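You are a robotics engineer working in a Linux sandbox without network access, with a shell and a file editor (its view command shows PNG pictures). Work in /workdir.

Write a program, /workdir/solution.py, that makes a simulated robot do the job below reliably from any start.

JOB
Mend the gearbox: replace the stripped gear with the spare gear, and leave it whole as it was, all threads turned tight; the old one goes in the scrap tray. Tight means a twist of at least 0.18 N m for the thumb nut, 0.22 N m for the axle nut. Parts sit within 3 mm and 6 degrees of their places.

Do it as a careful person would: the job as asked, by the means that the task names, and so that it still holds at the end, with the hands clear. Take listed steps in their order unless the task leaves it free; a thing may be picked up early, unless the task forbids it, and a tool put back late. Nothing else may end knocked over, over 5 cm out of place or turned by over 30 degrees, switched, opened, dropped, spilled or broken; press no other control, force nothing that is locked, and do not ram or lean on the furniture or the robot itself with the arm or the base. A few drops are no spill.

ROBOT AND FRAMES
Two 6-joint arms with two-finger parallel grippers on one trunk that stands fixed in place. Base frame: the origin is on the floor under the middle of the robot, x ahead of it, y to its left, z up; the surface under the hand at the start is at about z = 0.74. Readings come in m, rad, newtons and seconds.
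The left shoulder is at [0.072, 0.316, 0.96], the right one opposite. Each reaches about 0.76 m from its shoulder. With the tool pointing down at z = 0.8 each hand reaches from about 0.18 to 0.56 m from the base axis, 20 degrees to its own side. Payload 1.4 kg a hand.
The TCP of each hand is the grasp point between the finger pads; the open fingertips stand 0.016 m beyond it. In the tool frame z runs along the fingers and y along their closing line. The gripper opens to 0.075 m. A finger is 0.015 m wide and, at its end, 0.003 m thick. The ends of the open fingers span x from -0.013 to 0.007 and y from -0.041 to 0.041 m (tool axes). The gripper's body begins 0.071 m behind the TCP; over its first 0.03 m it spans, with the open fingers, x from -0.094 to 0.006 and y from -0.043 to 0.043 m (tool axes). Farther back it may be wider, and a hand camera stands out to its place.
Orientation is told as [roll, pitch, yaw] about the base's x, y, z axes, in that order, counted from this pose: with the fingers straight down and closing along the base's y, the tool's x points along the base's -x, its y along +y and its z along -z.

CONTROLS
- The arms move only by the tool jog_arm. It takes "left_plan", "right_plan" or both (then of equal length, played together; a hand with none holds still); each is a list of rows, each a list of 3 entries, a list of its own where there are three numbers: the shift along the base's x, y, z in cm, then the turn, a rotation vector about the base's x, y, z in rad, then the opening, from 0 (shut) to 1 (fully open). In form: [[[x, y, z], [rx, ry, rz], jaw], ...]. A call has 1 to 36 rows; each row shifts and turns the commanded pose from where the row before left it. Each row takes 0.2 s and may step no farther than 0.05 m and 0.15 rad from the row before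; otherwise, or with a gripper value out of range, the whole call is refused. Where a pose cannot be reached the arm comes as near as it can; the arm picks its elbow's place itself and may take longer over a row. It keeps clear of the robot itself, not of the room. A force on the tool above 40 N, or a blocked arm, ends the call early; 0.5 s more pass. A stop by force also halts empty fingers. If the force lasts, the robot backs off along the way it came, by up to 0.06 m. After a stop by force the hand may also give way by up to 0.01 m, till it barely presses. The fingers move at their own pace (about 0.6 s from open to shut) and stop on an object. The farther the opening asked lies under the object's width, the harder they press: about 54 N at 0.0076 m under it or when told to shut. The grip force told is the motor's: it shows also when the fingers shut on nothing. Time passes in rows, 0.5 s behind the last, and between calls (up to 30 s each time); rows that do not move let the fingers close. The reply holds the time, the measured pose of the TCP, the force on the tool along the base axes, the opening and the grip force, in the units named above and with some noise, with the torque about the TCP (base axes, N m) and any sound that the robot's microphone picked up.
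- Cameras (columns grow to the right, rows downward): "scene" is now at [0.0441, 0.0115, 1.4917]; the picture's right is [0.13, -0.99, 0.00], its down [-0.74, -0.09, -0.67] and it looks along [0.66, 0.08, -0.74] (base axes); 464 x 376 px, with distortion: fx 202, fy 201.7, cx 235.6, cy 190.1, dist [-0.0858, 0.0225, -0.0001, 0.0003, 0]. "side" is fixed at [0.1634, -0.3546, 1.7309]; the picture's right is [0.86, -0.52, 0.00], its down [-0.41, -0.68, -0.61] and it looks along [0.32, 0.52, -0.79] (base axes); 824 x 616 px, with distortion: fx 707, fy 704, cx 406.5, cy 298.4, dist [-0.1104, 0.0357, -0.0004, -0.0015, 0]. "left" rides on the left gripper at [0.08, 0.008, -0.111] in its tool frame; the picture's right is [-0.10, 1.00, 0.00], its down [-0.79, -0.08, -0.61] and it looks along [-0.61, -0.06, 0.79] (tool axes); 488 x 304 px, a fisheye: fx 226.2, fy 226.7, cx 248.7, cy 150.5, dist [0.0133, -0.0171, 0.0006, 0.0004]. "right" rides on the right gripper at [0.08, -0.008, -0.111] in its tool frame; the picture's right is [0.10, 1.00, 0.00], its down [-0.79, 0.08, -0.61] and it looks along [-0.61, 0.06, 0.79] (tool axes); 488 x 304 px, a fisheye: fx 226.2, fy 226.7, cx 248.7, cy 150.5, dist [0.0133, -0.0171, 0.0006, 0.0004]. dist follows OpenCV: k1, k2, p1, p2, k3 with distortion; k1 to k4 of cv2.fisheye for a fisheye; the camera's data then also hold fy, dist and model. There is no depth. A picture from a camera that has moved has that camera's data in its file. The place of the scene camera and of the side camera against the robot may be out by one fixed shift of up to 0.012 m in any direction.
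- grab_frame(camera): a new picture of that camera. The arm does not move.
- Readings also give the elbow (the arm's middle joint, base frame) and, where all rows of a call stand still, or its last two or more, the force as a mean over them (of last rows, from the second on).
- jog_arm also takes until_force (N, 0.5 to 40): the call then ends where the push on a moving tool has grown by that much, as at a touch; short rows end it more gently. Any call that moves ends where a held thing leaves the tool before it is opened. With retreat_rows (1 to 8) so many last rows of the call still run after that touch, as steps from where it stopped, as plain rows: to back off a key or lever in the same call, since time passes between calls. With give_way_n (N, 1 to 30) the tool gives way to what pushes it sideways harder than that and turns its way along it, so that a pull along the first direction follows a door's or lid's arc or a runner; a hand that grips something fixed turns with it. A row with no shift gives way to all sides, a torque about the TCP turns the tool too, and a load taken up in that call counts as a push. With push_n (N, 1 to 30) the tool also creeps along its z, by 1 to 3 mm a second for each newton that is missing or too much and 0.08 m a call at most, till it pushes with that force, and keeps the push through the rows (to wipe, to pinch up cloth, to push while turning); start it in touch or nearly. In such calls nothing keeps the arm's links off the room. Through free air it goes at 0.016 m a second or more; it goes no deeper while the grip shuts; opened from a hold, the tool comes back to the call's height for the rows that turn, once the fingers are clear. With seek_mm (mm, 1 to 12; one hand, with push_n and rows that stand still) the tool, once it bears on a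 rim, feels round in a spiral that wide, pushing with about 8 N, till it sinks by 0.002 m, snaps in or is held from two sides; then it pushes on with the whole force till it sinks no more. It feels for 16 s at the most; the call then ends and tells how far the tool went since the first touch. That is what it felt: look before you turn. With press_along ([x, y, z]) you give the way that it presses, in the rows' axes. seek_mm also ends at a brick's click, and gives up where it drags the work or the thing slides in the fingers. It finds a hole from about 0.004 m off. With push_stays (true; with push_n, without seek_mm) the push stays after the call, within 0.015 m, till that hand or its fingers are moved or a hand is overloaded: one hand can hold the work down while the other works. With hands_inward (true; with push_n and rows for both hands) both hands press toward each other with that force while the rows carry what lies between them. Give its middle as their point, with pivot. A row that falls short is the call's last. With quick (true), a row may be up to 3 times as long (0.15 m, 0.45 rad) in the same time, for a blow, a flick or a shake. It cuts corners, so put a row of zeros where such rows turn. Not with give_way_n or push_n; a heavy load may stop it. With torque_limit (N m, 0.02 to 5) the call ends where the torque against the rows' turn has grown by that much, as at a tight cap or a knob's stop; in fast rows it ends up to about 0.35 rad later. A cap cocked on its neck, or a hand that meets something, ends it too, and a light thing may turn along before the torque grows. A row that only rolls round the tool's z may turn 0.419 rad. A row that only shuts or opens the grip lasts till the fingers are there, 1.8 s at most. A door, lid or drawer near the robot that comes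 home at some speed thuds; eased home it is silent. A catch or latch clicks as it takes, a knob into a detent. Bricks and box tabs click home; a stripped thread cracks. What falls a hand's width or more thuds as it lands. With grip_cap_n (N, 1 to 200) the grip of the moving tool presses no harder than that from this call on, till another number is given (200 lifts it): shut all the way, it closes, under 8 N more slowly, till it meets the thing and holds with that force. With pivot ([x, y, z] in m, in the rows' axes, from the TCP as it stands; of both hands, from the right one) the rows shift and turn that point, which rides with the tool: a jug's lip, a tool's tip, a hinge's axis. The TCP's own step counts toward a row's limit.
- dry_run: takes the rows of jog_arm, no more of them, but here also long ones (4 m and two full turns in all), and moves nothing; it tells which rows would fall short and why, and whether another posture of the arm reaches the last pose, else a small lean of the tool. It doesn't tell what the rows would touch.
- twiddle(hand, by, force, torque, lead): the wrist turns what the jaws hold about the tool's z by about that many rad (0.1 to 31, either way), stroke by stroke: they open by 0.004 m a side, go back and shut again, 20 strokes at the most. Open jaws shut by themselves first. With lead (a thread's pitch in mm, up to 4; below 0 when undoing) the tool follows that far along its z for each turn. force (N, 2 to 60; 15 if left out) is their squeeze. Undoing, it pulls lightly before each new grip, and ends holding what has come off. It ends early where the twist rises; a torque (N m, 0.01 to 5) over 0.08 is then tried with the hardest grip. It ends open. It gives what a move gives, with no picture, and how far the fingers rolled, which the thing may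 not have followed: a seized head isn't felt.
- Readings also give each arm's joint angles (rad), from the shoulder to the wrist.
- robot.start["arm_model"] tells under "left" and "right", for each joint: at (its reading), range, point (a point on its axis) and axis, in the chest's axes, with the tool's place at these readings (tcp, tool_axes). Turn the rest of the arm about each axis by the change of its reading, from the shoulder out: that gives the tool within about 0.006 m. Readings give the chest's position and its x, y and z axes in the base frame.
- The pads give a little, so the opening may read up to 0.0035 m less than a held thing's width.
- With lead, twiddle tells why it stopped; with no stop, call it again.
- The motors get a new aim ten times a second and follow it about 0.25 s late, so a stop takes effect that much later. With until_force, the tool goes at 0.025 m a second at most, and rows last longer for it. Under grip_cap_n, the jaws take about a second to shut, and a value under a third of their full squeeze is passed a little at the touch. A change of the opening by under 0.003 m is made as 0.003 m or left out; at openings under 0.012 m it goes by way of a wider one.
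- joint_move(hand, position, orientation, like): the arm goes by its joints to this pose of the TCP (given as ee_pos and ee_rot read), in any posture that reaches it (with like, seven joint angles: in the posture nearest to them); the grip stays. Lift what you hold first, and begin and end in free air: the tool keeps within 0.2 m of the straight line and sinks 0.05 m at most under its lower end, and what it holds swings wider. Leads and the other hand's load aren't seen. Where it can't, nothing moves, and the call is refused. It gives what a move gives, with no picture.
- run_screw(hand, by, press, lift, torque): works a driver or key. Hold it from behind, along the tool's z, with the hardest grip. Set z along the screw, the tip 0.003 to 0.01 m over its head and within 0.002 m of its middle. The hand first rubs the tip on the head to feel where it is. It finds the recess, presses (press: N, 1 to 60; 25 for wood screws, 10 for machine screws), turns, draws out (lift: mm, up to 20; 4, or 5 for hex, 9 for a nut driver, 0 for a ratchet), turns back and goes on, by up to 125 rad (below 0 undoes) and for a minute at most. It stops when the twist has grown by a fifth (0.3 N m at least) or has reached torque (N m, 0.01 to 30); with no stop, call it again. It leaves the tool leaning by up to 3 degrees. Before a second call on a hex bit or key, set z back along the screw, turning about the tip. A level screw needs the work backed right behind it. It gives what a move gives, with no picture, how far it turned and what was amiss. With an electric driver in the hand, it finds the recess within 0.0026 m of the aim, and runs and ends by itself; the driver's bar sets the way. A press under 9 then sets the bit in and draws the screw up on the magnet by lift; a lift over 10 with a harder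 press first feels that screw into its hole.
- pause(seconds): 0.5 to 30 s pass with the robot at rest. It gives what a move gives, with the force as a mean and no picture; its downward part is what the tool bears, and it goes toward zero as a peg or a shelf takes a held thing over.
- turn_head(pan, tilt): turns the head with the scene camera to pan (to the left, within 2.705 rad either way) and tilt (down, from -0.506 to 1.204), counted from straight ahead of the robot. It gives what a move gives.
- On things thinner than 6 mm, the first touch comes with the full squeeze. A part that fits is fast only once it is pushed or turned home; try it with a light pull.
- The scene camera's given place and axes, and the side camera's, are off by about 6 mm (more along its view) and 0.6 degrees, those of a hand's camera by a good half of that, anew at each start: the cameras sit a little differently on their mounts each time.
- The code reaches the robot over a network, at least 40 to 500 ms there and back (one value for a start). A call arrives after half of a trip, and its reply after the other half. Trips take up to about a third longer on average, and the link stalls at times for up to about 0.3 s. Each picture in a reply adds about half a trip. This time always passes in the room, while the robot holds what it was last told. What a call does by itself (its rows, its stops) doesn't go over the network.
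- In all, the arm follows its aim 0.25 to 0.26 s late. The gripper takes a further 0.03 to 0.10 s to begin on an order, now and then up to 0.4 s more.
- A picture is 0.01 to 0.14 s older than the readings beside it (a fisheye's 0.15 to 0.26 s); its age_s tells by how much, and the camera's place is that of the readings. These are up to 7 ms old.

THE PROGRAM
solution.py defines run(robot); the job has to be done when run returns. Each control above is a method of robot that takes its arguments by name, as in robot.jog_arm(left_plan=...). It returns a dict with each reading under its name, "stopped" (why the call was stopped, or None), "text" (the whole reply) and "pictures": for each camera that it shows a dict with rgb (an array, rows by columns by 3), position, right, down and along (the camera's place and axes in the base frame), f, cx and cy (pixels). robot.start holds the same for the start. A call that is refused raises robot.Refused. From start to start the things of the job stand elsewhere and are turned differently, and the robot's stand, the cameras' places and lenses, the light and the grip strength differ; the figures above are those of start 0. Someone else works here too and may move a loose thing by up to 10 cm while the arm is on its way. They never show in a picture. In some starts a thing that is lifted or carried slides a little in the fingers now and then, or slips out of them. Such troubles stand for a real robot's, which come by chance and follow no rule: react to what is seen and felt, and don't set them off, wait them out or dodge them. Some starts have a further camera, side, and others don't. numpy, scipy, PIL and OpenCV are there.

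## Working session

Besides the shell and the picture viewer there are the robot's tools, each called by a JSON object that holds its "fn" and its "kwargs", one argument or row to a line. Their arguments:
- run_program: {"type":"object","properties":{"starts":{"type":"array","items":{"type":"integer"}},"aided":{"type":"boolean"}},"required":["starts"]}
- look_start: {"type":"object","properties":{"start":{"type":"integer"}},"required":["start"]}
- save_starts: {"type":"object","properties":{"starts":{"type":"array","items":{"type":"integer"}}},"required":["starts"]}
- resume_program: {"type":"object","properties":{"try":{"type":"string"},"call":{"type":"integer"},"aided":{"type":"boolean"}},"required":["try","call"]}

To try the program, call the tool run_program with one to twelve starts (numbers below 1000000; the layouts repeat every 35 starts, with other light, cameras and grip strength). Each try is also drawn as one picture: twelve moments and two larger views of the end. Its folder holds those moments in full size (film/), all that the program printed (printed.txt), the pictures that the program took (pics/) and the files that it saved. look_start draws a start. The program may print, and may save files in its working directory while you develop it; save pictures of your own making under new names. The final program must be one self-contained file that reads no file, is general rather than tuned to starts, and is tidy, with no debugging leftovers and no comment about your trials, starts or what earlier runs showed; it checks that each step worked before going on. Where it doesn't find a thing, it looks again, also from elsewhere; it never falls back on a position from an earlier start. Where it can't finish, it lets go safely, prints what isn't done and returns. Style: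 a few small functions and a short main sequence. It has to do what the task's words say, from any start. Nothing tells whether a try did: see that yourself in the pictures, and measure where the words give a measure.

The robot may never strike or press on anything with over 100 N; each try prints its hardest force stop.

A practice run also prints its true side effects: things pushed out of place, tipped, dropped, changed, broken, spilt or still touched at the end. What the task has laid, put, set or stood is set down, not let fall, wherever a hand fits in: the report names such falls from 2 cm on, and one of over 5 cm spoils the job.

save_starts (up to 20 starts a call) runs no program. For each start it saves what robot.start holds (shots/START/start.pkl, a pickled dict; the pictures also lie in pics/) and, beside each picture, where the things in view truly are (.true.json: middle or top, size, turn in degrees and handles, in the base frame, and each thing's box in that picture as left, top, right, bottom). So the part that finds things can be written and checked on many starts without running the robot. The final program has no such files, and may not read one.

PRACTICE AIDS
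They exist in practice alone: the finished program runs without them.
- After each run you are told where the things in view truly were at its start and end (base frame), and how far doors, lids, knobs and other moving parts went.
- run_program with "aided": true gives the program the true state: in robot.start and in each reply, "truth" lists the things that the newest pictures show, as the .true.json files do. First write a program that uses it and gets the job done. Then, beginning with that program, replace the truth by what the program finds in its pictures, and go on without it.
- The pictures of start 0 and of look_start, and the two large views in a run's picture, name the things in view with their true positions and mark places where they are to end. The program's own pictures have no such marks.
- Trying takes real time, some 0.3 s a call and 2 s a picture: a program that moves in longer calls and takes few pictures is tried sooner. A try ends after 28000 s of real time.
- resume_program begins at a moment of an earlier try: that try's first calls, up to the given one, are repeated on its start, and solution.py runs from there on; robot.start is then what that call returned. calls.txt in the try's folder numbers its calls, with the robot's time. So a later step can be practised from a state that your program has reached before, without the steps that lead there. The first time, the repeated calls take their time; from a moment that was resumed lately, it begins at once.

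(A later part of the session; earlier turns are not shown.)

```bash
cd /workdir && cat src/vis.py src/parts.py
```

```text
from itertools import product

import cv2
import numpy as np
from scipy import ndimage
from scipy.spatial.transform import Rotation as Rot


# ---------------------------------------------------------------- poses

def rotation(vector):
    return cv2.Rodrigues(np.asarray(vector, float))[0]


def rotvec(R):
    return Rot.from_matrix(R).as_rotvec()


def pose(p=(0, 0, 0), R=np.eye(3)):
    T = np.eye(4)
    T[:3, :3], T[:3, 3] = R, p
    return T


def upright(p=(0, 0, 0), yaw=0.0):
    return pose(p, rotation([0, 0, yaw]))


def yaw_of(T):
    return np.arctan2(-T[0, 1], T[1, 1])


def apply(T, X):
    return X @ T[:3, :3].T + T[:3, 3]


def inv(T):
    return np.linalg.inv(T)


def norm(v):
    return np.linalg.norm(v, axis=-1)


def unit(v):
    return v / norm(v)[..., None]


def twist(d, pivot):
    """The motion that shifts pivot by d[:3] and turns about it by d[3:]."""
    R = rotation(d[3:])
    return pose(pivot + d[:3] - R @ pivot, R)


def moved(T, d):
    return pose(T[:3, 3] + d[:3], rotation(d[3:]) @ T[:3, :3])


def difference(A, B):
    """The shift and turn that lead from pose B to pose A."""
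    return np.r_[A[:3, 3] - B[:3, 3], rotvec(A[:3, :3] @ B[:3, :3].T)]


def raised(T, dz):
    return pose([0, 0, dz]) @ T


def wrapped(angle, period=2 * np.pi):
    return (angle + period / 2) % period - period / 2


def ramp(x, low, high):
    return np.clip((x - low) / (high - low), 0, 1)


# ---------------------------------------------------------------- pictures

TABLE_Z = 0.74
TABLE_RGB = np.array([105., 135., 155.])
TABLE, RED, YELLOW, BLUE, BLACK, METAL, WHITE, BROWN, BRASS, LIGHT, ANY = range(11)


def sample(image, uv):
    uv = uv.astype(np.float32)
    return cv2.remap(image, uv[..., 0], uv[..., 1], cv2.INTER_LINEAR, borderMode=cv2.BORDER_REPLICATE)


def table_colour(raw):
    px = cv2.GaussianBlur(raw, (0, 0), 2).reshape(-1, 3) + 1
    blue = np.log(px[:, 2] / px[:, 0])
    lit = px[:, 1] > 0.6 * np.percentile(px[:, 1], 75)
    top = np.percentile(blue[lit], 85)
    return np.median(px[lit & (np.abs(blue - top) < 0.08)], 0)


def likeness(rgb):
    """How well each pixel fits each material, from 0 to 1."""
    r, g, b = np.log(np.moveaxis(np.maximum(rgb, 0), -1, 0) + 6)
    light, cool = np.exp(g), b - r
    red = ramp(r - g, 0.25, 0.55) * ramp(g - b, 0.7, 0.4)
    yellow = ramp(g - b, 0.3, 0.65) * ramp(r - g, 0.75, 0.5)
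    blue = ramp(cool, 0.52, 0.75)
    table = ramp(cool, 0.12, 0.27) * ramp(cool, 0.68, 0.52) * ramp(light, 30, 60)
    plain = (1 - red) * (1 - yellow) * (1 - blue)
    black = ramp(light, 100, 65) * plain
    white = ramp(light, 40, 110) * ramp(cool, 0.3, 0.17) * plain
    brown = ramp(-cool, 0.1, 0.35) * (1 - red)
    brass = np.maximum(ramp(-cool, 0.05, 0.4) * ramp(r - g, 0.9, 0.55), 0.3 * black)
    metal, anything = 0.3 + 0.7 * plain, np.ones_like(r)
    return np.stack([table, red, yellow, blue, black, metal, white, brown, brass, 1 - black, anything], -1)


class View:
    """A picture, balanced on the table's colour, with its camera at pose T. free marks the usable pixels."""

    def __init__(self, pic):
        R = np.array([pic['right'], pic['down'], pic['along']]).T
        self.T = pose(pic['position'], Rot.from_matrix(R).as_matrix())
        self.f, self.c = np.array([pic['f'], pic.get('fy', pic['f'])]), np.array([pic['cx'], pic['cy']])
        self.fisheye = pic.get('model') == 'fisheye'
        self.k = np.asarray(pic['dist'], float)[:4 if self.fisheye else 2]
        raw = pic['rgb'].astype(np.float32)
        self.size = np.array(raw.shape[1::-1])
        self.rgb = cv2.GaussianBlur((raw * (TABLE_RGB / table_colour(raw))).astype(np.float32), (0, 0), 0.6)
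        self.dx, self.dy = (cv2.Scharr(self.rgb, cv2.CV_32F, *order) / 32 for order in ((1, 0), (0, 1)))
        self.likeness = likeness(self.rgb)
        v, u = np.indices(raw.shape[:2])
        lit = (cv2.GaussianBlur(raw.max(2), (0, 0), 2) > 8) | (np.hypot(u - self.c[0], v - self.c[1]) < 0.9 * self.f[0])
        self.free = cv2.erode(lit.astype(np.uint8), np.ones((9, 9), np.uint8))

    def bulge(self, a):
        return 1 + sum(k * np.minimum(a, 1.5) ** (2 * i + 2) for i, k in enumerate(self.k))

    def project(self, X):
        P = (X - self.T[:3, 3]) @ self.T[:3, :3]
        r = np.hypot(P[..., 0], P[..., 1]) + 1e-12
        a = np.arctan2(r, P[..., 2]) if self.fisheye else r / np.maximum(P[..., 2], 1e-3)
        return P[..., :2] * (a * self.bulge(a) / r)[..., None] * self.f + self.c

    def rays(self, uv):
        m = (uv - self.c) / self.f
        a = d = norm(m) + 1e-12
        for _ in range(6):
            a = d / self.bulge(a)
        a = a if self.fisheye else np.arctan(a)
        return np.concatenate([m * (np.sin(a) / d)[..., None], np.cos(a)[..., None]], -1) @ self.T[:3, :3].T

    def pixels(self, uv):
        ij = np.clip(np.round(uv).astype(int), 0, self.size - 1)
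        return ij[..., 1], ij[..., 0]

    def is_free(self, uv):
        return np.all((uv > 2) & (uv < self.size - 3), -1) & (self.free[self.pixels(uv)] > 0)


# ---------------------------------------------------------------- shapes

ANGLES = np.linspace(0, 2 * np.pi, 721)


def polar(radius):
    return np.c_[np.cos(ANGLES), np.sin(ANGLES)] * np.reshape(radius, (-1, 1))


def hexagon(flat):
    return flat / np.cos(wrapped(ANGLES, np.pi / 3))


def toothed(count, root, tip):
    return np.interp(np.abs(wrapped(ANGLES * count / (2 * np.pi), 1)), [0.115, 0.305], [tip, root])


def spaced(line, z, step):
    """Evenly spaced points along a level line at height z."""
    length = np.r_[0, np.cumsum(norm(np.diff(line, axis=0)))]
    even = np.linspace(0, length[-1], max(20, int(length[-1] / step)) + 1)
    return np.c_[np.interp(even, length, line[:, 0]), np.interp(even, length, line[:, 1]), np.full(len(even), z)]


class Solid:
    """An upright box (size: a pair of half widths) or tube (size: its radius, or radii by angle), given in mm.

    edges names those that show well: top, bottom, sides and the rim of the hole."""

    def __init__(self, material, size, z0, z1, edges='tbs', x=0.0, y=0.0, yaw=0.0, bore=0.0):
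        self.material, self.edges, self.T = material, edges, upright([x / 1e3, y / 1e3, 0], yaw)
        self.z, self.bore, self.size = np.array([z0, z1]) / 1e3, bore / 1e3, np.array(size) / 1e3
        self.is_box, self.is_round = self.size.size == 2, self.size.size == 1
        self.outline = self.size * [[1, 1], [-1, 1], [-1, -1], [1, -1], [1, 1]] if self.is_box else polar(self.size)
        self.radius = norm(self.outline).max()
        step = 0.002 if self.is_box or self.is_round else 0.0012
        self.rims = [spaced(self.outline, z, step) for z, key in zip(self.z, 'bt') if key in edges]
        self.rims += [spaced(polar(self.bore), self.z[1], step)] if 'h' in edges else []

    def hit(self, o, d):
        """The distance along each ray from o to this solid, both in the solid's frame."""
        d = np.where(np.abs(d) < 1e-9, 1e-9, d)
        near, far = np.sort((self.z[:, None] - o[2]) / d[:, 2], 0)
        if self.is_box:
            for i in (0, 1):
                a, b = np.sort((np.array([-1, 1])[:, None] * self.size[i] - o[i]) / d[:, i], 0)
                near, far = np.maximum(near, a), np.minimum(far, b)
        else:
            flat = d[:, 0] ** 2 + d[:, 1] ** 2
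            mid = -(d[:, :2] @ o[:2]) / flat
            off = o[:2] @ o[:2] - mid ** 2 * flat
            outer, inner = (np.sqrt(np.maximum(r ** 2 - off, 0) / flat) for r in (self.radius, self.bore))
            near, far = np.maximum(near, mid - outer), np.minimum(far, mid + outer)
            near = np.where(np.abs(near - mid) < inner, mid + inner, near)
        near = np.where((near < far) & (near > 0), near, np.inf)
        if not self.is_box and not self.is_round:
            i = np.flatnonzero(np.isfinite(near))
            t = near[i] + (far[i] - near[i]) * np.linspace(0, 1, 10)[:, None] ** 2
            x, y = o[0] + t * d[i, 0], o[1] + t * d[i, 1]
            inside = np.hypot(x, y) < np.interp(np.arctan2(-y, -x) + np.pi, ANGLES, self.size)
            near[i] = np.where(inside, t, np.inf).min(0)
        return near

    def lines(self, o):
        """Polylines along the edges that may show from o."""
        if 's' not in self.edges:
            return self.rims
        bearing = unit(self.outline - o[:2]) @ [-o[1], o[0]]
        levels = max(4, int(np.ptp(self.z) / 0.002))
        return self.rims + [np.linspace(np.r_[c, self.z[0]], np.r_[c, self.z[1]], levels)
                            for c in self.outline[[bearing.argmin(), bearing.argmax()]]]


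def placed(parts):
    return [(solid, part.T @ solid.T) for part in parts for solid in part.solids]


def cast(parts, origin, rays):
    """The distance to, and the material of, the first solid along each ray."""
    depth, material = np.full(len(rays), np.inf), np.full(len(rays), TABLE)
    for solid, T in placed(parts):
        to = apply(T, np.array([0, 0, solid.z.mean()])) - origin
        close = np.flatnonzero((rays @ to) ** 2 > to @ to - solid.radius ** 2 - np.ptp(solid.z) ** 2 / 4)
        if len(close):
            t = solid.hit((origin - T[:3, 3]) @ T[:3, :3], rays[close] @ T[:3, :3])
            material[close[t < depth[close]]] = solid.material
            depth[close] = np.minimum(depth[close], t)
    return depth, material


# ---------------------------------------------------------------- laying shapes on a picture's edges

def normals(view, X, along):
    """Normals of edge points in the picture, and how many pixels of edge each point stands for."""
    tangent = (view.project(X + 0.05 * along) - view.project(X)) * 20
    return unit(tangent[:, ::-1] * [-1, 1] + 1e-9), norm(tangent)


def visible_edges(view, parts, others):
    """The parts' edge points that show: places, normals, materials either side, weights and owners."""
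    eye = view.T[:3, 3]
    lines = [(i, apply(T, line)) for i, part in enumerate(parts) for solid, T in placed([part])
             for line in solid.lines((eye - T[:3, 3]) @ T[:3, :3])]
    X, along = np.vstack([(l[1:] + l[:-1]) / 2 for _, l in lines]), np.vstack([np.diff(l, axis=0) for _, l in lines])
    owner = np.concatenate([np.full(len(l) - 1, i) for i, l in lines])
    uv, (normal, length) = view.project(X), normals(view, X, along)
    i = np.flatnonzero(view.is_free(uv + 2 * normal) & view.is_free(uv - 2 * normal))
    i = i[cast(parts + others, eye, unit(X[i] - eye))[0] > norm(X[i] - eye) - 0.0012]
    sides = np.array([cast(parts + others, eye, view.rays(uv[i] + s * normal[i]))[1] for s in (-1.8, 1.8)])
    weight = np.minimum(length[i] / 2.5, 1) * np.where(sides[0] == sides[1], 0.4, 1)
    return X[i], normal[i], sides, weight, owner[i]


def find_edges(view, X, normal, sides, reach):
    """The best few edges in the picture across each point: their offsets in pixels, and their scores."""
    s = np.arange(-reach - 2, reach + 2.1, 0.5)
    grid = view.project(X)[:, None] + s[None, :, None] * normal[:, None]
    dx, dy = sample(view.dx, grid), sample(view.dy, grid)
    across = norm(dx * normal[:, :1, None] + dy * normal[:, 1:, None])
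    total = np.sqrt((dx ** 2 + dy ** 2).sum(2)) + 1e-3
    free = view.is_free(grid)
    fit = [view.likeness[(*view.pixels(grid), material[:, None])] * free for material in sides]
    here = across[:, 4:-4]
    score = (here >= across[:, 3:-5]) * (here > across[:, 5:-3]) * ramp(here, 2, 14) * (across / total)[:, 4:-4] ** 4
    score *= (0.05 + fit[0][:, :-8]) * (0.05 + fit[1][:, 8:]) * free[:, 4:-4]
    before, after = across[:, 2:-6], across[:, 6:-2]
    offset = s[4:-4] + np.clip(0.5 * (after - before) / np.maximum(2 * here - before - after, 1e-3), -0.5, 0.5)
    best = np.argsort(-score, 1)[:, :4]
    return np.take_along_axis(offset, best, 1), np.take_along_axis(score, best, 1)


def jacobian(view, X, normal, pivot):
    uv = view.project(X)
    G = np.stack([((view.project(X + 1e-5 * e) - uv) * normal).sum(1) for e in np.eye(3)], 1) / 1e-5
    return np.hstack([G, np.cross(X - pivot, G)])


def match(offset, score, predicted, sigma):
    """How surely each point has an edge near its predicted offset, and where that is."""
    p = score * np.exp(-0.5 * ((offset - predicted[:, None]) / sigma) ** 2)
    total = p.sum(1) + 1e-12
    return total / (total + 0.1), (p * offset).sum(1) / total


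def settle(J, edges, weight, slack, so_far, reach):
    """The step that lays the points on the edges found, trusting ever nearer ones only; and how surely each lies."""
    step = np.zeros(len(slack))
    for sigma in np.repeat(np.geomspace(reach / 2, 0.6, 6), 3):
        sure, target = match(*edges, J @ step, sigma)
        Jw = J.T * sure * weight / (sigma ** 2 + 1)
        step = np.linalg.solve(Jw @ J + np.diag(slack ** -2), Jw @ target - so_far / slack ** 2)
    return step, sure


def align(view, parts, others, pivot, slack, reach=(8, 3, 2), held=None):
    """Move the camera (about pivot) and the parts, each within its slack, till the parts' edges lie on the picture's.

    Notes in each part how much of its edges should show and what share of these was found."""
    if not parts:
        return
    slack = np.concatenate([slack] + [part.slack for part in parts]) + 1e-6
    so_far = np.zeros(len(slack))
    for part in parts:
        part.shown = part.found = 0.0
    for r in reach:
        X, normal, sides, weight, owner = visible_edges(view, parts, others)
        if len(X) < 8:
            return
        J = np.zeros((len(X), 1 + len(parts), 6))
        J[:, 0] = -jacobian(view, X, normal, pivot) * np.array([part is not held for part in parts])[owner, None]
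        J[range(len(X)), 1 + owner] = jacobian(view, X, normal, np.array([part.T[:3, 3] for part in parts])[owner])
        step, sure = settle(J.reshape(len(X), -1), find_edges(view, X, normal, sides, r), weight, slack, so_far, r)
        so_far += step
        shake = twist(step[:6], pivot)
        view.T = shake @ view.T
        for i, (part, d) in enumerate(zip(parts, step[6:].reshape(-1, 6))):
            part.T = shake @ moved(part.T, d) if part is held else moved(part.T, d)
            part.shown = weight[owner == i].sum()
            part.found = (sure * weight)[owner == i].sum() / (part.shown + 1)


def swivelled(view, parts):
    """The camera's pose, panned and tilted to where the parts best cover their own colours in the picture."""
    eye, rays = view.T[:3, 3], view.rays(np.argwhere(view.free[::4, ::4])[:, ::-1] * 4.0)
    material = cast(parts, eye, rays)[1]
    rays, material = rays[material != TABLE], material[material != TABLE]
    evidence = view.likeness * (1 - view.likeness[..., :1])
    turns = [rotation(view.T[:3, :2] @ angles) for angles in product(np.linspace(-0.14, 0.14, 29), repeat=2)]
    R = max(turns, key=lambda R: evidence[(*view.pixels(view.project(eye + rays @ R)), material)].sum())
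    return pose(eye, R @ view.T[:3, :3])


def agreement(view, part, others):
    """The share of a part's edges that the picture has where the part is thought to be."""
    X, normal, sides, weight, _ = visible_edges(view, [part], others)
    if len(X) < 8:
        return 0.0
    return match(*find_edges(view, X, normal, sides, 2), np.zeros(len(X)), 1.0)[0] @ weight / (weight.sum() + 1)


def find_turn(view, part, others):
    """Turn a part about its axis to where its teeth, lobes or holes fit the picture best."""
    step = np.pi if part.is_long else 0.0015 / part.radius
    start, turns, scores = part.T, wrapped(np.arange(0, part.period - 1e-6, step), part.period), []
    for turn in turns:
        part.T = start @ upright(yaw=turn)
        scores.append(agreement(view, part, others))
    part.T = start @ upright(yaw=turns[np.argmax(scores)]) if scores else start


# ---------------------------------------------------------------- finding things

STEP = 0.003


def square(half):
    n = int(half / STEP)
    return np.moveaxis(np.mgrid[-n:n + 1, -n:n + 1], 0, -1) * STEP


def footprint(part, yaw):
    """The part's materials as seen from above, the cells that show it, and a ring of cells around it."""
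    gap = 0.003 + np.ptp(part.solids[0].z) / 2
    cells, known = square(part.radius + gap + 0.012), part.T
    part.T = upright(yaw=yaw)
    rays = unit(np.insert(cells.reshape(-1, 2), 2, -10.0, 1))
    material = cast([part], np.array([0, 0, 10.0]), rays)[1].reshape(cells.shape[:2])
    part.T, away = known, ndimage.distance_transform_edt(~ndimage.binary_fill_holes(material != TABLE)) * STEP
    return material, material != TABLE, (away > gap) & (away < gap + 0.01)


def likely_poses(view, part, centre, span, others, backdrop=TABLE):
    """Scores and upright poses, level with centre and within span of it, where the picture looks most like the part."""
    middle, eye = part.solids[0].z.mean() + 0.003, view.T[:3, 3]
    grid = np.insert(square(span + part.radius), 2, middle, 2) + centre
    uv, hidden = view.project(grid), np.isfinite(cast(others, eye, unit(grid - eye).reshape(-1, 3))[0])
    free = (view.is_free(uv) & ~hidden.reshape(grid.shape[:2])).astype(np.float32)
    like = view.likeness[view.pixels(uv)] * free[..., None]
    like[..., 1:ANY] *= 1 - like[..., :1]
    total = lambda image, cells: cv2.filter2D(image, -1, cells.astype(np.float32), borderType=cv2.BORDER_CONSTANT)
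    yaws, scores = np.arange(16 if part.is_long else 1) * np.pi / 16, []
    for yaw in yaws:
        material, inside, ring = footprint(part, yaw)
        fit = sum(total(like[..., m], material == m) for m in np.unique(material[inside]))
        around = total(like[..., backdrop], ring) / (total(free, ring) * 0.8 + ring.sum() * 0.2)
        scores.append(fit / (total(free, inside) * 0.6 + inside.sum() * 0.4) * around ** 2)
    best, turn = np.max(scores, 0), yaws[np.argmax(scores, 0)]
    peaks = np.argwhere((best == ndimage.maximum_filter(best, 15)) & (best > 0.12))
    peaks = [tuple(ij) for ij in peaks if all(norm(grid[tuple(ij)][:2] - p.T[:2, 3]) > 0.02 for p in others)]
    peaks = sorted(peaks, key=lambda ij: -best[ij])[:3]
    return [(best[ij], upright(grid[ij] - [0, 0, middle], turn[ij])) for ij in peaks]
from vis import *


# ---------------------------------------------------------------- the things of the job (sizes in mm)

class Part:
    """A rigid thing. T is its pose, slack how far that may be out, period the turn after which it looks the same.

    seat is its place in the gearbox (y, z, yaw in degrees); grip is how it is held there: the height of the TCP
    over its foot, its width between the fingers, the opening to come with and the hand's yaw in degrees.
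    clear is the height of the pin it goes over; mesh names the part that sets its turn, with the ratio;
    thread is a nut's pitch, its length of thread and the span of yaws, in degrees, that leave the hand room."""

    def __init__(self, name, solids, period=0, seat=(0, 0, 0), grip=(0, 0, 0, 0), clear=0, mesh=None,
                 thread=(0, 0, 0, 0), weight=0.4):
        self.name, self.solids, self.period, self.weight = name, solids, np.radians(period), weight
        self.seat = upright([0, seat[0] / 1e3, seat[1] / 1e3], np.radians(seat[2]))
        self.grip_z, self.width, self.opening = np.array(grip[:3]) / 1e3
        self.hand_yaw, self.clear = np.radians(grip[3]), clear / 1e3
        self.mesh, self.pitch, self.run, self.sweep = mesh, thread[0] / 1e3, thread[1] / 1e3, thread[2:]
        self.radius = max(solid.radius + norm(solid.T[:3, 3]) for solid in solids)
        self.height, self.is_long = max(solid.z[1] for solid in solids), period >= 180
        self.T, self.slack, self.shown, self.found = None, np.zeros(6), 0.0, 0.0
        self.lean, self.span = 0.0, None


PIN_Y, PINION_Y, STUDS_Y, BRIDGE_Y = -42.9, -83.2, (47.7, -113.0), -32.6


def frame_solids():
    """What never comes off, with the origin on the table under the axle."""
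    solids = [Solid(METAL, (36.9, 93.9), 22, 28.9, 't', y=-32.5),
              Solid(BRASS, 10.8, 28.9, 48), Solid(METAL, 5.85, 48, 132.7), Solid(METAL, 3.75, 132.7, 152.4, 'ts'),
              Solid(BRASS, 9, 28.9, 31, 'tb', y=PIN_Y), Solid(METAL, 3.65, 31, 71.1, y=PIN_Y)]
    for foot, leg, screw in ((-131.8, -121, -136.7), (66.3, 56, 71.4)):
        solids += [Solid(BLACK, (34.7, 15), 0, 1.6, 't', y=foot), Solid(BLACK, (34.7, 5), 0, 22, '', y=leg)]
        solids += [Solid(METAL, 3.7, 2, 3, 't', x, screw) for x in (-21.8, 21.8)]
    for y in STUDS_Y:
        solids += [Solid(BRASS, hexagon(6.26), 28.9, 64, y=y, yaw=0.54), Solid(METAL, 2.9, 64, 84, 'ts', y=y)]
    return solids


def gear(name, material):
    return Part(name, [Solid(material, toothed(20, 22.3, 27.3), 0, 11.5, 't'),
                       Solid(material, toothed(10, 9.55, 14.6), 11.5, 28.7, 'th', bore=4.2)],
                36, (PIN_Y, 32, -90), (32, 27, 48, -54), 71, ('pinion', -12 / 20))


def thumb_nut(name, y, sweep):
    return Part(name, [Solid(BRASS, 13.06, 4.7, 15, 'tbsh', bore=3.1), Solid(BRASS, 7, 0, 4.7, '')],
                0, (y, 74, 0), (20, 25, 41, 0), 84, thread=(1, 6.2, *sweep))


def make_parts():
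    holes = [Solid(ANY, r, 10, 10.05, 't', y=y - BRIDGE_Y)
             for r, y in ((13.7, 0), (4.9, PIN_Y), (3.3, STUDS_Y[0]), (3.3, STUDS_Y[1]))]
    spokes = [Solid(YELLOW, (2.8, 44.8), 4, 20.4, 't', yaw=k * np.pi / 3) for k in range(3)]
    rounded = (np.abs(polar(1) / [65, 55]) ** 11).sum(1) ** (-1 / 11)
    parts = [
        Part('frame', frame_solids()),
        Part('pinion', [Solid(BRASS, toothed(12, 12, 16.7), 0, 11.9, 't'), Solid(METAL, 3.6, 11.9, 12.4, 't')],
             30, (PINION_Y, 32, 15)),
        gear('stripped gear', BROWN),
        gear('spare gear', WHITE),
        Part('output gear', [Solid(METAL, toothed(24, 27, 31.8), 0, 10.6, 't', yaw=np.pi / 24),
                             Solid(BLACK, 12.74, 10.6, 48),
                             Solid(BLACK, hexagon(9.36), 48, 77.1, 'tsh', yaw=np.pi / 2, bore=6.5)],
             60, (0, 48, 0), (44, 24.5, 45, 90), 152.4, ('spare gear', -10 / 24), weight=1.3),
        Part('bridge', [Solid(RED, (20.9, 94.2), 0.7, 10)] + holes,
             360, (BRIDGE_Y, 64, 0), (17, 41, 62, -90), 152.4, weight=1.6),
        thumb_nut('near thumb nut', STUDS_Y[1], (-100, 100)),
        thumb_nut('far thumb nut', STUDS_Y[0], (40, 115)),
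        Part('wheel', [Solid(YELLOW, 48.9, 0, 24.4, 'th', bore=44.8), Solid(BLACK, 59.85, 6, 20.5, bore=48.9),
                       Solid(YELLOW, 18.8, 0, 36.5, 'ts'), Solid(ANY, hexagon(9.92), 36.5, 36.55, 't', yaw=np.pi / 2)]
             + spokes, 60, (0, 96, 0), (41, 37, 56, -90), 152.4, ('output gear', 1), weight=2.0),
        Part('spacer', [Solid(METAL, 14.78, 0, 9, 'tbsh', bore=4.76)], 0, (0, 133.3, 0), (18, 29, 50, 90), 152.4),
        Part('axle nut', [Solid(BLUE, 18 + 1.7 * np.cos(5 * ANGLES), 5.7, 18.7, 'tb'), Solid(BLUE, 10, 0, 5.7, ''),
                          Solid(BRASS, 5.8, 0, 18.75, 'th', bore=4.2)],
             72, (0, 142, -18), (19, 36, 58, 0), 152.4, thread=(1.25, 7.7, -115, 115)),
        Part('tray', [Solid(RED, rounded, 0, 28)], 180)]
    return {part.name: part for part in parts}
```

```bash
cd /workdir && cat src/arm.py src/bench.py
```

```text
from parts import *


# ---------------------------------------------------------------- the arms

DOWN = np.diag([-1., 1., -1.])
JOINTS = [0, 1, 3, 4, 5, 6]
LAG = np.array([[8, 26, 13, 19, 16, 15], [8, 33, 19, 20, 16.5, 15]]) / 1e3  # by friction, going up and down
STIFFNESS = np.array([80, 80, 80, 10, 10, 10])  # N m for each rad
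MOUNTS = {'left': pose([.0805, .0078, -.1105], rotation([-.4966, -.5473, 1.6017])),
          'right': pose([.0806, -.0080, -.1115], rotation([-.5335, -.4835, 1.4155]))}
FINGER = np.array([[7.5, 2.26, 13.3], [7.5, 6.93, -13.2], [7.5, 23.1, -52.2],  # the front face's outer edge
                   [-45.6, 0, -45], [-7.25, 0, 16], [7.5, 0, 13.3]]) / 1e3
WRIST = pose([-0.044, 0, -0.185])  # in the tool's frame
OPEN = 0.075


class Failed(Exception):
    """A step that could not be done."""


def hand_pose(p, yaw, lean=0.0):
    """The tool at p, turned by yaw, its fingers leaning away from the camera by lean."""
    return pose(p, rotation([0, 0, yaw]) @ rotation([0, -lean, 0]) @ DOWN)


def lean_of(T):
    return np.arctan2(-T[2, 0], -T[2, 2])


def on_finger(points, sign, opening):
    return (points + [0, opening / 2, 0]) * [1, sign, 1]


def hand_points(opening):
    """Points on the underside of the fingers, the gripper's body and its camera, in the tool's frame."""
    levels = np.array([[-9, 3, 16], [-26, 7, -13], [-50, 23, -52], [-62, 23, -71]]) / 1e3
    levels = np.vstack([np.linspace(a, b, 5) for a, b in zip(levels, levels[1:])])
    finger = np.array([[x, y, z] for back, outer, z in levels for x in np.linspace(back, .0075, 7) for y in (0, outer)])
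    grid = lambda x, y, z: np.stack(np.meshgrid(x, y, z), -1).reshape(-1, 3) / 1e3
    return np.vstack([on_finger(finger, 1, opening), on_finger(finger, -1, opening),
                      grid(np.linspace(-94, 7, 11), np.linspace(-46, 46, 10), [-71]),
                      grid(np.linspace(15, 98, 9), [-22, -11, 0, 11, 22], [-100])])


class Chain:
    """Kinematics of one arm."""

    def __init__(self, start, side):
        m, chest = start['arm_model'][side], np.array(start['chest position'])
        self.zero, self.limits = np.array(m['at'])[JOINTS], np.array(m['range'])[JOINTS]
        self.points, self.axes = np.array(m['point'])[JOINTS] + chest, unit(np.array(m['axis'])[JOINTS])
        self.tool = pose(m['tcp'] + chest, Rot.from_matrix(np.array(m['tool_axes']).T).as_matrix())

    def forward(self, q, point=np.zeros(3)):
        """The tool's pose, and the Jacobian of a point in the tool."""
        T, points, axes = np.eye(4), [], []
        for on_axis, axis, angle in zip(self.points, self.axes, q - self.zero):
            points.append(apply(T, on_axis))
            axes.append(T[:3, :3] @ axis)
            R = rotation(axis * angle)
            T = T @ pose(on_axis - R @ on_axis, R)
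        T, axes = T @ self.tool, np.array(axes)
        return T, np.vstack([np.cross(axes, apply(T, point) - points).T, axes.T])

    def inverse(self, T, q, point=np.zeros(3), margin=0.03):
        """Joint angles near q that put a point in the tool where T has it, with the tool turned as nearly so as can be."""
        weight = np.array([1, 1, 1, .03, .03, .03])
        low, high = self.limits[:, 0] + margin, self.limits[:, 1] - margin
        low[2] = 0.3 + 2.5 * margin  # a straight elbow spoils the force readings
        q = np.clip(q, low, high)
        for _ in range(40):
            here, J = self.forward(q, point)
            error, J = difference(T @ pose(point), here @ pose(point)) * weight, J * weight[:, None]
            step = np.linalg.solve(J.T @ J + 1e-6 * np.eye(6), J.T @ error)
            J[:, ((q <= low) & (step < 0)) | ((q >= high) & (step > 0))] = 0
            step = np.linalg.solve(J.T @ J + 1e-6 * np.eye(6), J.T @ error)
            if np.abs(step).max() < 1e-5:
                break
            q = np.clip(q + step * min(1, 0.3 / np.abs(step).max()), low, high)
        return q

    def bearing(self, p):
        x, y = p[:2] - self.points[0, :2]
        return np.arctan2(y, x)


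class Arm:
    """One arm. Its poses are true ones: the readings, corrected by the error of the wrist that its camera last showed."""

    def __init__(self, robot, side):
        self.robot, self.side, self.chain = robot, side, Chain(robot.start, side)
        self.mount, self.error = MOUNTS[side], np.zeros(6)
        self.opening, self.rows, self.point, self.load = OPEN, [], np.zeros(3), 0.0
        self.read(robot.start)
        self.aim = self.reading

    def read(self, reply):
        get = lambda name: np.array(reply[f'{self.side}_{name}'])
        self.stopped = reply['stopped'] or ('out of reach' if 'out of reach' in reply['text'] else None)
        self.width, self.force, self.torque = float(get('width')), get('wrist_force'), get('torque')
        read = pose(get('ee_pos'), Rot.from_euler('xyz', get('ee_rot')).as_matrix() @ DOWN)
        q = get('joint angles')[JOINTS]
        T, J = self.chain.forward(q)
        JW = J.T * [100, 100, 100, 1, 1, 1]
        self.q = q + np.linalg.solve(JW @ J + np.eye(6), JW @ difference(read, T))
        self.reading = pose(read[:3, 3], self.chain.forward(self.q)[0][:3, :3])

    def heading(self, T):
        return np.kron(np.eye(2), rotation([0, 0, self.chain.bearing((T @ WRIST)[:3, 3])]))

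    def offset(self, T, error):
        return moved(T @ WRIST, self.heading(T) @ error) @ inv(WRIST)

    @property
    def tool(self):
        return self.offset(self.reading, self.error)

    def correct(self, tool):
        self.error = self.heading(self.reading).T @ difference(tool @ WRIST, self.reading @ WRIST)

    def as_read(self, T):
        return self.offset(T, -self.error)

    def shortfall(self, T, margin=0.1):
        """By what angle the tool would miss T, with a margin kept in every joint."""
        T, bearing = self.as_read(T), self.chain.bearing(T[:3, 3])
        guess = np.array([-bearing, 0.7, 1.4, 1.0, 1.57, wrapped(yaw_of(T) - bearing)])
        return norm(difference(T, self.chain.forward(self.chain.inverse(T, guess, margin=margin))[0]))

    def picture(self):
        return View(self.robot.grab_frame(camera=self.side)['pictures'][self.side])

    def view(self):
        """A picture from the hand, with the gripper itself marked as not free."""
        view, tool = self.picture(), self.tool
        view.T = tool @ self.mount
        root = np.array([[7.5, 24, -52], [7.5, 25, -66], [-70, 24, -70], [-70, 0, -70], [7.5, 0, -66]]) / 1e3
        tip = FINGER[[0, 1, 4, 5]] + [0, 0, 0.001]
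        patches = [on_finger(patch, sign, self.width) for sign in (-1, 1)
                   for patch in (np.vstack([tip, [-.026, 0, -.013]]), np.vstack([FINGER[1:5], root]))]
        patches.append(np.array([[x, y * (0.045 + 0.3 * self.width), z] for y in np.linspace(-1, 1, 7)
                                 for x, z in ((0.008, -0.058), (0.008, -0.13))]))
        for patch in patches:
            hull = cv2.convexHull(np.round(view.project(apply(tool, patch))).astype(np.int32))
            cv2.fillPoly(view.free, [hull], 0)
            cv2.polylines(view.free, [hull], True, 0, 3)
        return view

    def calibrate(self):
        """Find how the camera sits on the hand, from the outlines of the open fingers; how well they showed."""
        view, so_far = self.picture(), np.zeros(6)
        spans = [(0, 1, .1, .9, 14), (1, 2, .1, .9, 20), (3, 4, .25, .85, 20), (5, 0, .2, .8, 4)]
        points = np.vstack([FINGER[a] + np.linspace(t0, t1, n)[:, None] * (FINGER[b] - FINGER[a])
                            for a, b, t0, t1, n in spans])
        along = np.vstack([np.tile(unit(FINGER[b] - FINGER[a]) / 500, (n, 1)) for a, b, _, _, n in spans])
        X = np.vstack([on_finger(points, sign, OPEN) for sign in (1, -1)])
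        along = np.vstack([along * [sign, 1, sign] for sign in (1, -1)])
        view.T, sides = MOUNTS[self.side], np.tile([[LIGHT], [BLACK]], len(X))
        for reach in (10, 4, 2):
            normal = normals(view, X, along)[0]
            step, sure = settle(-jacobian(view, X, normal, view.T[:3, 3]), find_edges(view, X, normal, sides, reach),
                                2.0, np.repeat([0.0025, 0.005], 3), so_far, reach)
            so_far += step
            view.T = moved(view.T, step)
        self.mount = view.T
        return min(half.mean() for half in np.split(sure, 2))

    def resync(self):
        """Put the command where the arm is."""
        here = self.reading
        angles = Rot.from_matrix(here[:3, :3] @ DOWN).as_euler('xyz')
        try:
            self.read(self.robot.joint_move(hand=self.side, position=here[:3, 3].tolist(), orientation=angles.tolist()))
            self.aim = here
        except self.robot.Refused:
            self.aim = here if self.stopped else self.aim

    def queue(self, aims):
        """Add rows that run through these commanded poses."""
        for T in aims:
            d = difference(T, self.aim)
            n = int(max(norm(d[:3]) / 0.045, norm(d[3:]) / 0.145)) + 1
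            shift, turn = np.round([d[:3] * 100 / n, d[3:] / n], 7).tolist()
            self.rows += [[shift, turn, float(self.opening / OPEN)]] * n
            self.aim = T

    def play(self, aims=(), **options):
        """Run the queued rows, then these commanded poses; True unless the call was stopped."""
        self.queue(aims)
        rows, self.rows = self.rows, []
        for i in range(0, len(rows), 36):
            self.read(self.robot.jog_arm(**{self.side + '_plan': rows[i:i + 36]}, **options))
            if self.stopped:
                return False
        return True

    def leading(self, path):
        """Commands for a path of joint angles, each joint led by as much as friction and load make it lag."""
        path = np.array([self.q] + list(path))
        ahead = path[np.minimum(np.arange(1, len(path)) + 1, len(path) - 1)] - path[:-1]
        way, aims = np.zeros(6), []
        for q, step in zip(path[1:], ahead):
            way = np.where(np.abs(step) > 1e-5, np.sign(step), way) * (np.ptp(path, axis=0) > 0.002)
            sag = self.load * self.chain.forward(q, self.point)[1][2] / STIFFNESS
            lead = q + way * np.where(way > 0, *LAG) + abs(way) * sag
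            aims.append(self.chain.forward(np.clip(lead, *(self.chain.limits.T + [[0.003], [-0.003]])))[0])
        return aims

    def follow(self, path, rest=2, **options):
        aims = self.leading(path)
        return self.play(aims + aims[-1:] * rest, **options)

    def joints(self, poses):
        path = [self.q]
        for T in poses:
            path.append(self.chain.inverse(self.as_read(T), path[-1], self.point))
        return path[1:]

    def eased(self, poses, speed):
        """A pose for each row on the way through these, gently starting and ending."""
        poses = [self.tool] + list(poses)
        steps = [difference(b, a) for a, b in zip(poses, poses[1:])]
        time = np.cumsum([0] + [max(norm(d[:3]) / speed, norm(d[3:]) / 0.13) + 1e-6 for d in steps])
        s = np.linspace(0, 1, int(1.5 * time[-1]) + 3)[1:]
        index = np.interp(s * s * (3 - 2 * s) * time[-1], time, range(len(time))) * (1 - 1e-9)
        return [moved(poses[int(k)], steps[int(k)] * (k % 1)) for k in index]

    def go(self, *poses, speed=0.03, **options):
        return self.follow(self.joints(self.eased(poses, speed)), **options)

    def nudge(self, shift):
        """A small level shift of the working point by the wrist alone, whose joints move finest."""
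        step = np.zeros(6)
        step[3:5] = np.linalg.solve(self.chain.forward(self.q, self.point)[1][:2, 3:5], shift[:2])
        self.follow([self.q + step * s for s in (0.5, 1)])

    def grip(self, opening, **options):
        self.opening = opening
        self.play([self.aim] * 2, **options)
from arm import *


# ---------------------------------------------------------------- the bench: what stands where, and getting about

ON_SEAT = np.array([0, 0, 0, 0, 0, 0.1])
ON_TABLE = np.array([0.005, 0.005, 0, 0, 0, 0.1])
PARKED = np.array([0.0007, 0.0007, 0, 0, 0, 0.05])
ON_PIN = np.array([0.0007, 0.0007, 0.003, 0.02, 0.02, 0.03])
IN_HAND = np.array([0.002, 0.002, 0.002, 0.03, 0.03, 0.05])
TAUGHT, TRACKED, LOST = np.array([0.0015, 0.0015, 0.001, 0.006, 0.006, 0.006]), np.repeat([0.003, 0.015], 3), np.repeat([0.01, 0.06], 3)
NEAR, WIDE = (8, 3, 2), (22, 10, 4, 2)
PAD = np.array([0, 0, 0.008])
CELL, MAP_CORNER, MAP_SIZE = 0.002, np.array([0.0, -0.7]), (500, 750)
SEEN = 0.4


class Slipped(Failed):
    """The part is not in the fingers."""


def grasp_pose(part, p, yaw, lean=0.0):
    return hand_pose(p + [0, 0, part.grip_z - PAD[2]], yaw, lean) @ pose(-PAD)


def underside(part):
    return np.vstack([apply(solid.T, spaced(solid.outline * scale, solid.z[0], 0.008))
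                      for solid in part.solids[:2] for scale in (1, 0.7, 0.4, 0.1)])


def height_map(parts, margin):
    """How high things reach within margin of each cell of the table."""
    heights = np.full(MAP_SIZE, TABLE_Z, np.float32)
    for solid, T in sorted(placed(parts), key=lambda item: item[0].z[1] + item[1][2, 3]):
        top = apply(T, np.insert(solid.outline, 2, solid.z[1], 1))
        cv2.fillPoly(heights, [np.round((top[:, 1::-1] - MAP_CORNER[::-1]) / CELL).astype(np.int32)], top[:, 2].max())
    return cv2.dilate(heights, cv2.getStructuringElement(cv2.MORPH_ELLIPSE, (2 * int(margin / CELL) + 1,) * 2))


def heights_under(heights, X):
    i, j = np.clip(np.round((X[:, :2] - MAP_CORNER) / CELL).astype(int), 0, np.array(MAP_SIZE) - 1).T
    return heights[i, j]


def clears(heights, X, gap):
    """Whether the points stay gap above all that stands on the table."""
    under = heights_under(heights, X)
    return np.all((under < TABLE_Z + 0.001) | (X[:, 2] > under + gap))


class Bench:
    """What is known of the things on the table, and the arms' ways of looking and moving among them."""

    def __init__(self, robot):
        self.robot, self.parts = robot, make_parts()
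        self.left, self.right = Arm(robot, 'left'), Arm(robot, 'right')
        self.frame, self.mounted, self.parked = self.parts['frame'], [], []
        self.held = self.holder = self.in_hand = None
        self.taught = {}

    def standing(self, *without):
        return [part for part in self.parts.values() if part.T is not None and part not in (self.held, *without)]

    def loosen(self, part):
        """Steer by this part no longer."""
        self.mounted, self.parked = ([p for p in parts if p is not part] for parts in (self.mounted, self.parked))

    def seat(self, part):
        return self.frame.T @ part.seat

    def hand_yaw(self, part):
        """The left hand's yaw for gripping the part on its seat."""
        bearing = self.left.chain.bearing(self.seat(part)[:3, 3])
        return bearing + np.clip(wrapped(yaw_of(self.frame.T) + part.hand_yaw - bearing), -1.85, 1.75)

    def fit(self, view, arm, part=None, slack=TRACKED, reach=NEAR):
        """Correct the arm's pose, the held part's and that of one more part from a picture of that arm's."""
        fitted = self.mounted + self.parked
        for p in fitted:
            p.slack = ON_SEAT * (0 < p.period < np.pi) if p in self.mounted else PARKED
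        if part not in (None, self.held, *fitted):
            part.slack = ON_TABLE
            fitted.append(part)
        if self.held:
            self.held.T, self.held.slack = arm.tool @ self.in_hand, IN_HAND
            fitted.append(self.held)
        view.T = arm.tool @ arm.mount
        align(view, fitted, self.standing(*fitted), arm.tool[:3, 3], slack, reach, self.held)
        arm.correct(view.T @ inv(arm.mount))
        if self.held:
            self.in_hand = inv(arm.tool) @ self.held.T

    def gearbox_found(self):
        shown = sum(part.shown for part in self.mounted)
        return sum(part.found * part.shown for part in self.mounted) / shown if shown > 60 else None

    def belief(self, arm):
        return arm.error, self.in_hand, {part: part.T for part in self.standing()}

    def believe(self, arm, belief):
        arm.error, self.in_hand, poses = belief
        for part, T in poses.items():
            part.T = T

    def look(self, arm, taught=None):
        """Take a picture and fit what is known to it, ever more widely if the gearbox is not where it was thought.

        taught is the arm's error at an earlier visit to this place, where it had a better view."""
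        arm.error, usual = (arm.error, TRACKED) if taught is None else (taught, TAUGHT)
        view, before = arm.view(), self.belief(arm)
        best, to_beat = before, SEEN
        for attempt, (slack, reach) in enumerate(((usual, NEAR), (LOST, WIDE), (LOST, NEAR))):
            if attempt == 2:
                arm.correct(swivelled(view, self.standing()) @ inv(arm.mount))
            self.fit(view, arm, None, slack, reach)
            found = self.gearbox_found() or float(attempt == 0)
            if found > to_beat:
                best, to_beat = self.belief(arm), found + 0.08
            self.believe(arm, best if to_beat > 0.6 or attempt == 2 else before)
            view.T = arm.tool @ arm.mount
            if to_beat > 0.6:
                break
        return view

    def check_grip(self, arm):
        if arm is self.holder and arm.width < self.held.width - 0.008:
            part = self.release()
            part.T = None
            raise Slipped(f'the {part.name} left the fingers')

    def move(self, arm, *poses, **options):
        """Go through poses in free air; fail if something is in the way or the held part is gone."""
        stopped = None if arm.go(*poses, **options) else arm.stopped
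        if stopped:
            arm.resync()
        self.check_grip(arm)
        if stopped:
            raise Failed(f'the {arm.side} arm was stopped: {stopped}')

    def travel(self, arm, goal):
        """Go to a pose, with the other arm at rest."""
        self.rest(self.right if arm is self.left else self.left)
        self.carry(arm, goal)

    def carry(self, arm, goal):
        """Go to a pose over all that is in the way, and no higher than that needs."""
        heights, points = height_map(self.standing(), 0.012), hand_points(max(arm.width, arm.opening))
        if arm is self.holder:
            points = np.vstack([points, apply(self.in_hand, underside(self.held))])
        a, b = (np.r_[T[:3, 3], yaw_of(T), lean_of(T)] for T in (arm.tool, goal))
        for end in (a, b):
            end[3] = arm.chain.bearing(end) + wrapped(end[3] - arm.chain.bearing(end))
        way = np.linspace(a, b, 2 + int(max(norm(b[:2] - a[:2]) / 0.01, norm(b[3:] - a[3:]) / 0.08)))
        X = [apply(hand_pose(w[:3], *w[3:]), points) for w in way]
        need = way[:, 2] + 0.02 + [(heights_under(heights, x) - x[:, 2]).max() for x in X]
        need = np.maximum(need, max(min(a[2], b[2]), 0 if arm is self.holder or len(way) < 5 else TABLE_Z + 0.105))
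        need[0], need[-1] = max(need[0], a[2]), max(need[-1], b[2])
        need = ndimage.maximum_filter1d(need, 7)
        way[:, 2] = np.minimum(np.maximum.accumulate(need), np.maximum.accumulate(need[::-1])[::-1])
        across = [hand_pose(w[:3], *w[3:]) for w in way]
        if way[0, 2] > a[2] + 0.004:
            self.move(arm, across[0], speed=0.015)
        self.move(arm, *across)
        if way[-1, 2] > b[2] + 0.004:
            self.move(arm, goal, speed=0.012)
        arm.resync()
        self.check_grip(arm)

    def rest(self, arm):
        goal = hand_pose([0.3, arm.chain.points[0, 1], 0.95], 0)
        if norm((goal - arm.tool)[:3, 3]) > 0.03:
            self.carry(arm, goal)

    def trim(self, arm, goal, tolerance, in_height=0.002):
        """Nudge the working point level with the table till it is over where goal has it."""
        for _ in range(2):
            off = apply(goal, arm.point) - apply(arm.tool, arm.point)
            if abs(off[2]) > in_height or norm(off[:2]) > 0.004:
                self.move(arm, goal, speed=0.006)
            elif norm(off[:2]) > tolerance:
                arm.nudge(off)

    def hold(self, arm, part):
        """Note that the shut fingers have the part, which they have centred."""
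        if abs(arm.width - part.width) > 0.005:
            arm.grip(part.opening)
            raise Slipped(f'the fingers missed the {part.name}')
        self.loosen(part)
        self.held, self.holder, self.in_hand = part, arm, inv(arm.tool) @ part.T
        self.in_hand[1, 3] -= apply(self.in_hand, np.array([0, 0, part.grip_z - PAD[2]]))[1]
        arm.point, arm.load = self.in_hand[:3, 3].copy(), part.weight

    def release(self):
        """Note that the hand bears its part no longer, and return that part."""
        part, arm = self.held, self.holder
        self.held, self.holder, arm.point, arm.load = None, None, np.zeros(3), 0.0
        return part

    def let_go(self, arm, part):
        """Open the fingers with no strain left in the arm, and draw them up."""
        arm.resync()
        arm.grip(part.opening)
        if self.held:
            self.release()
        self.move(arm, raised(arm.tool, 0.028), speed=0.01)
```

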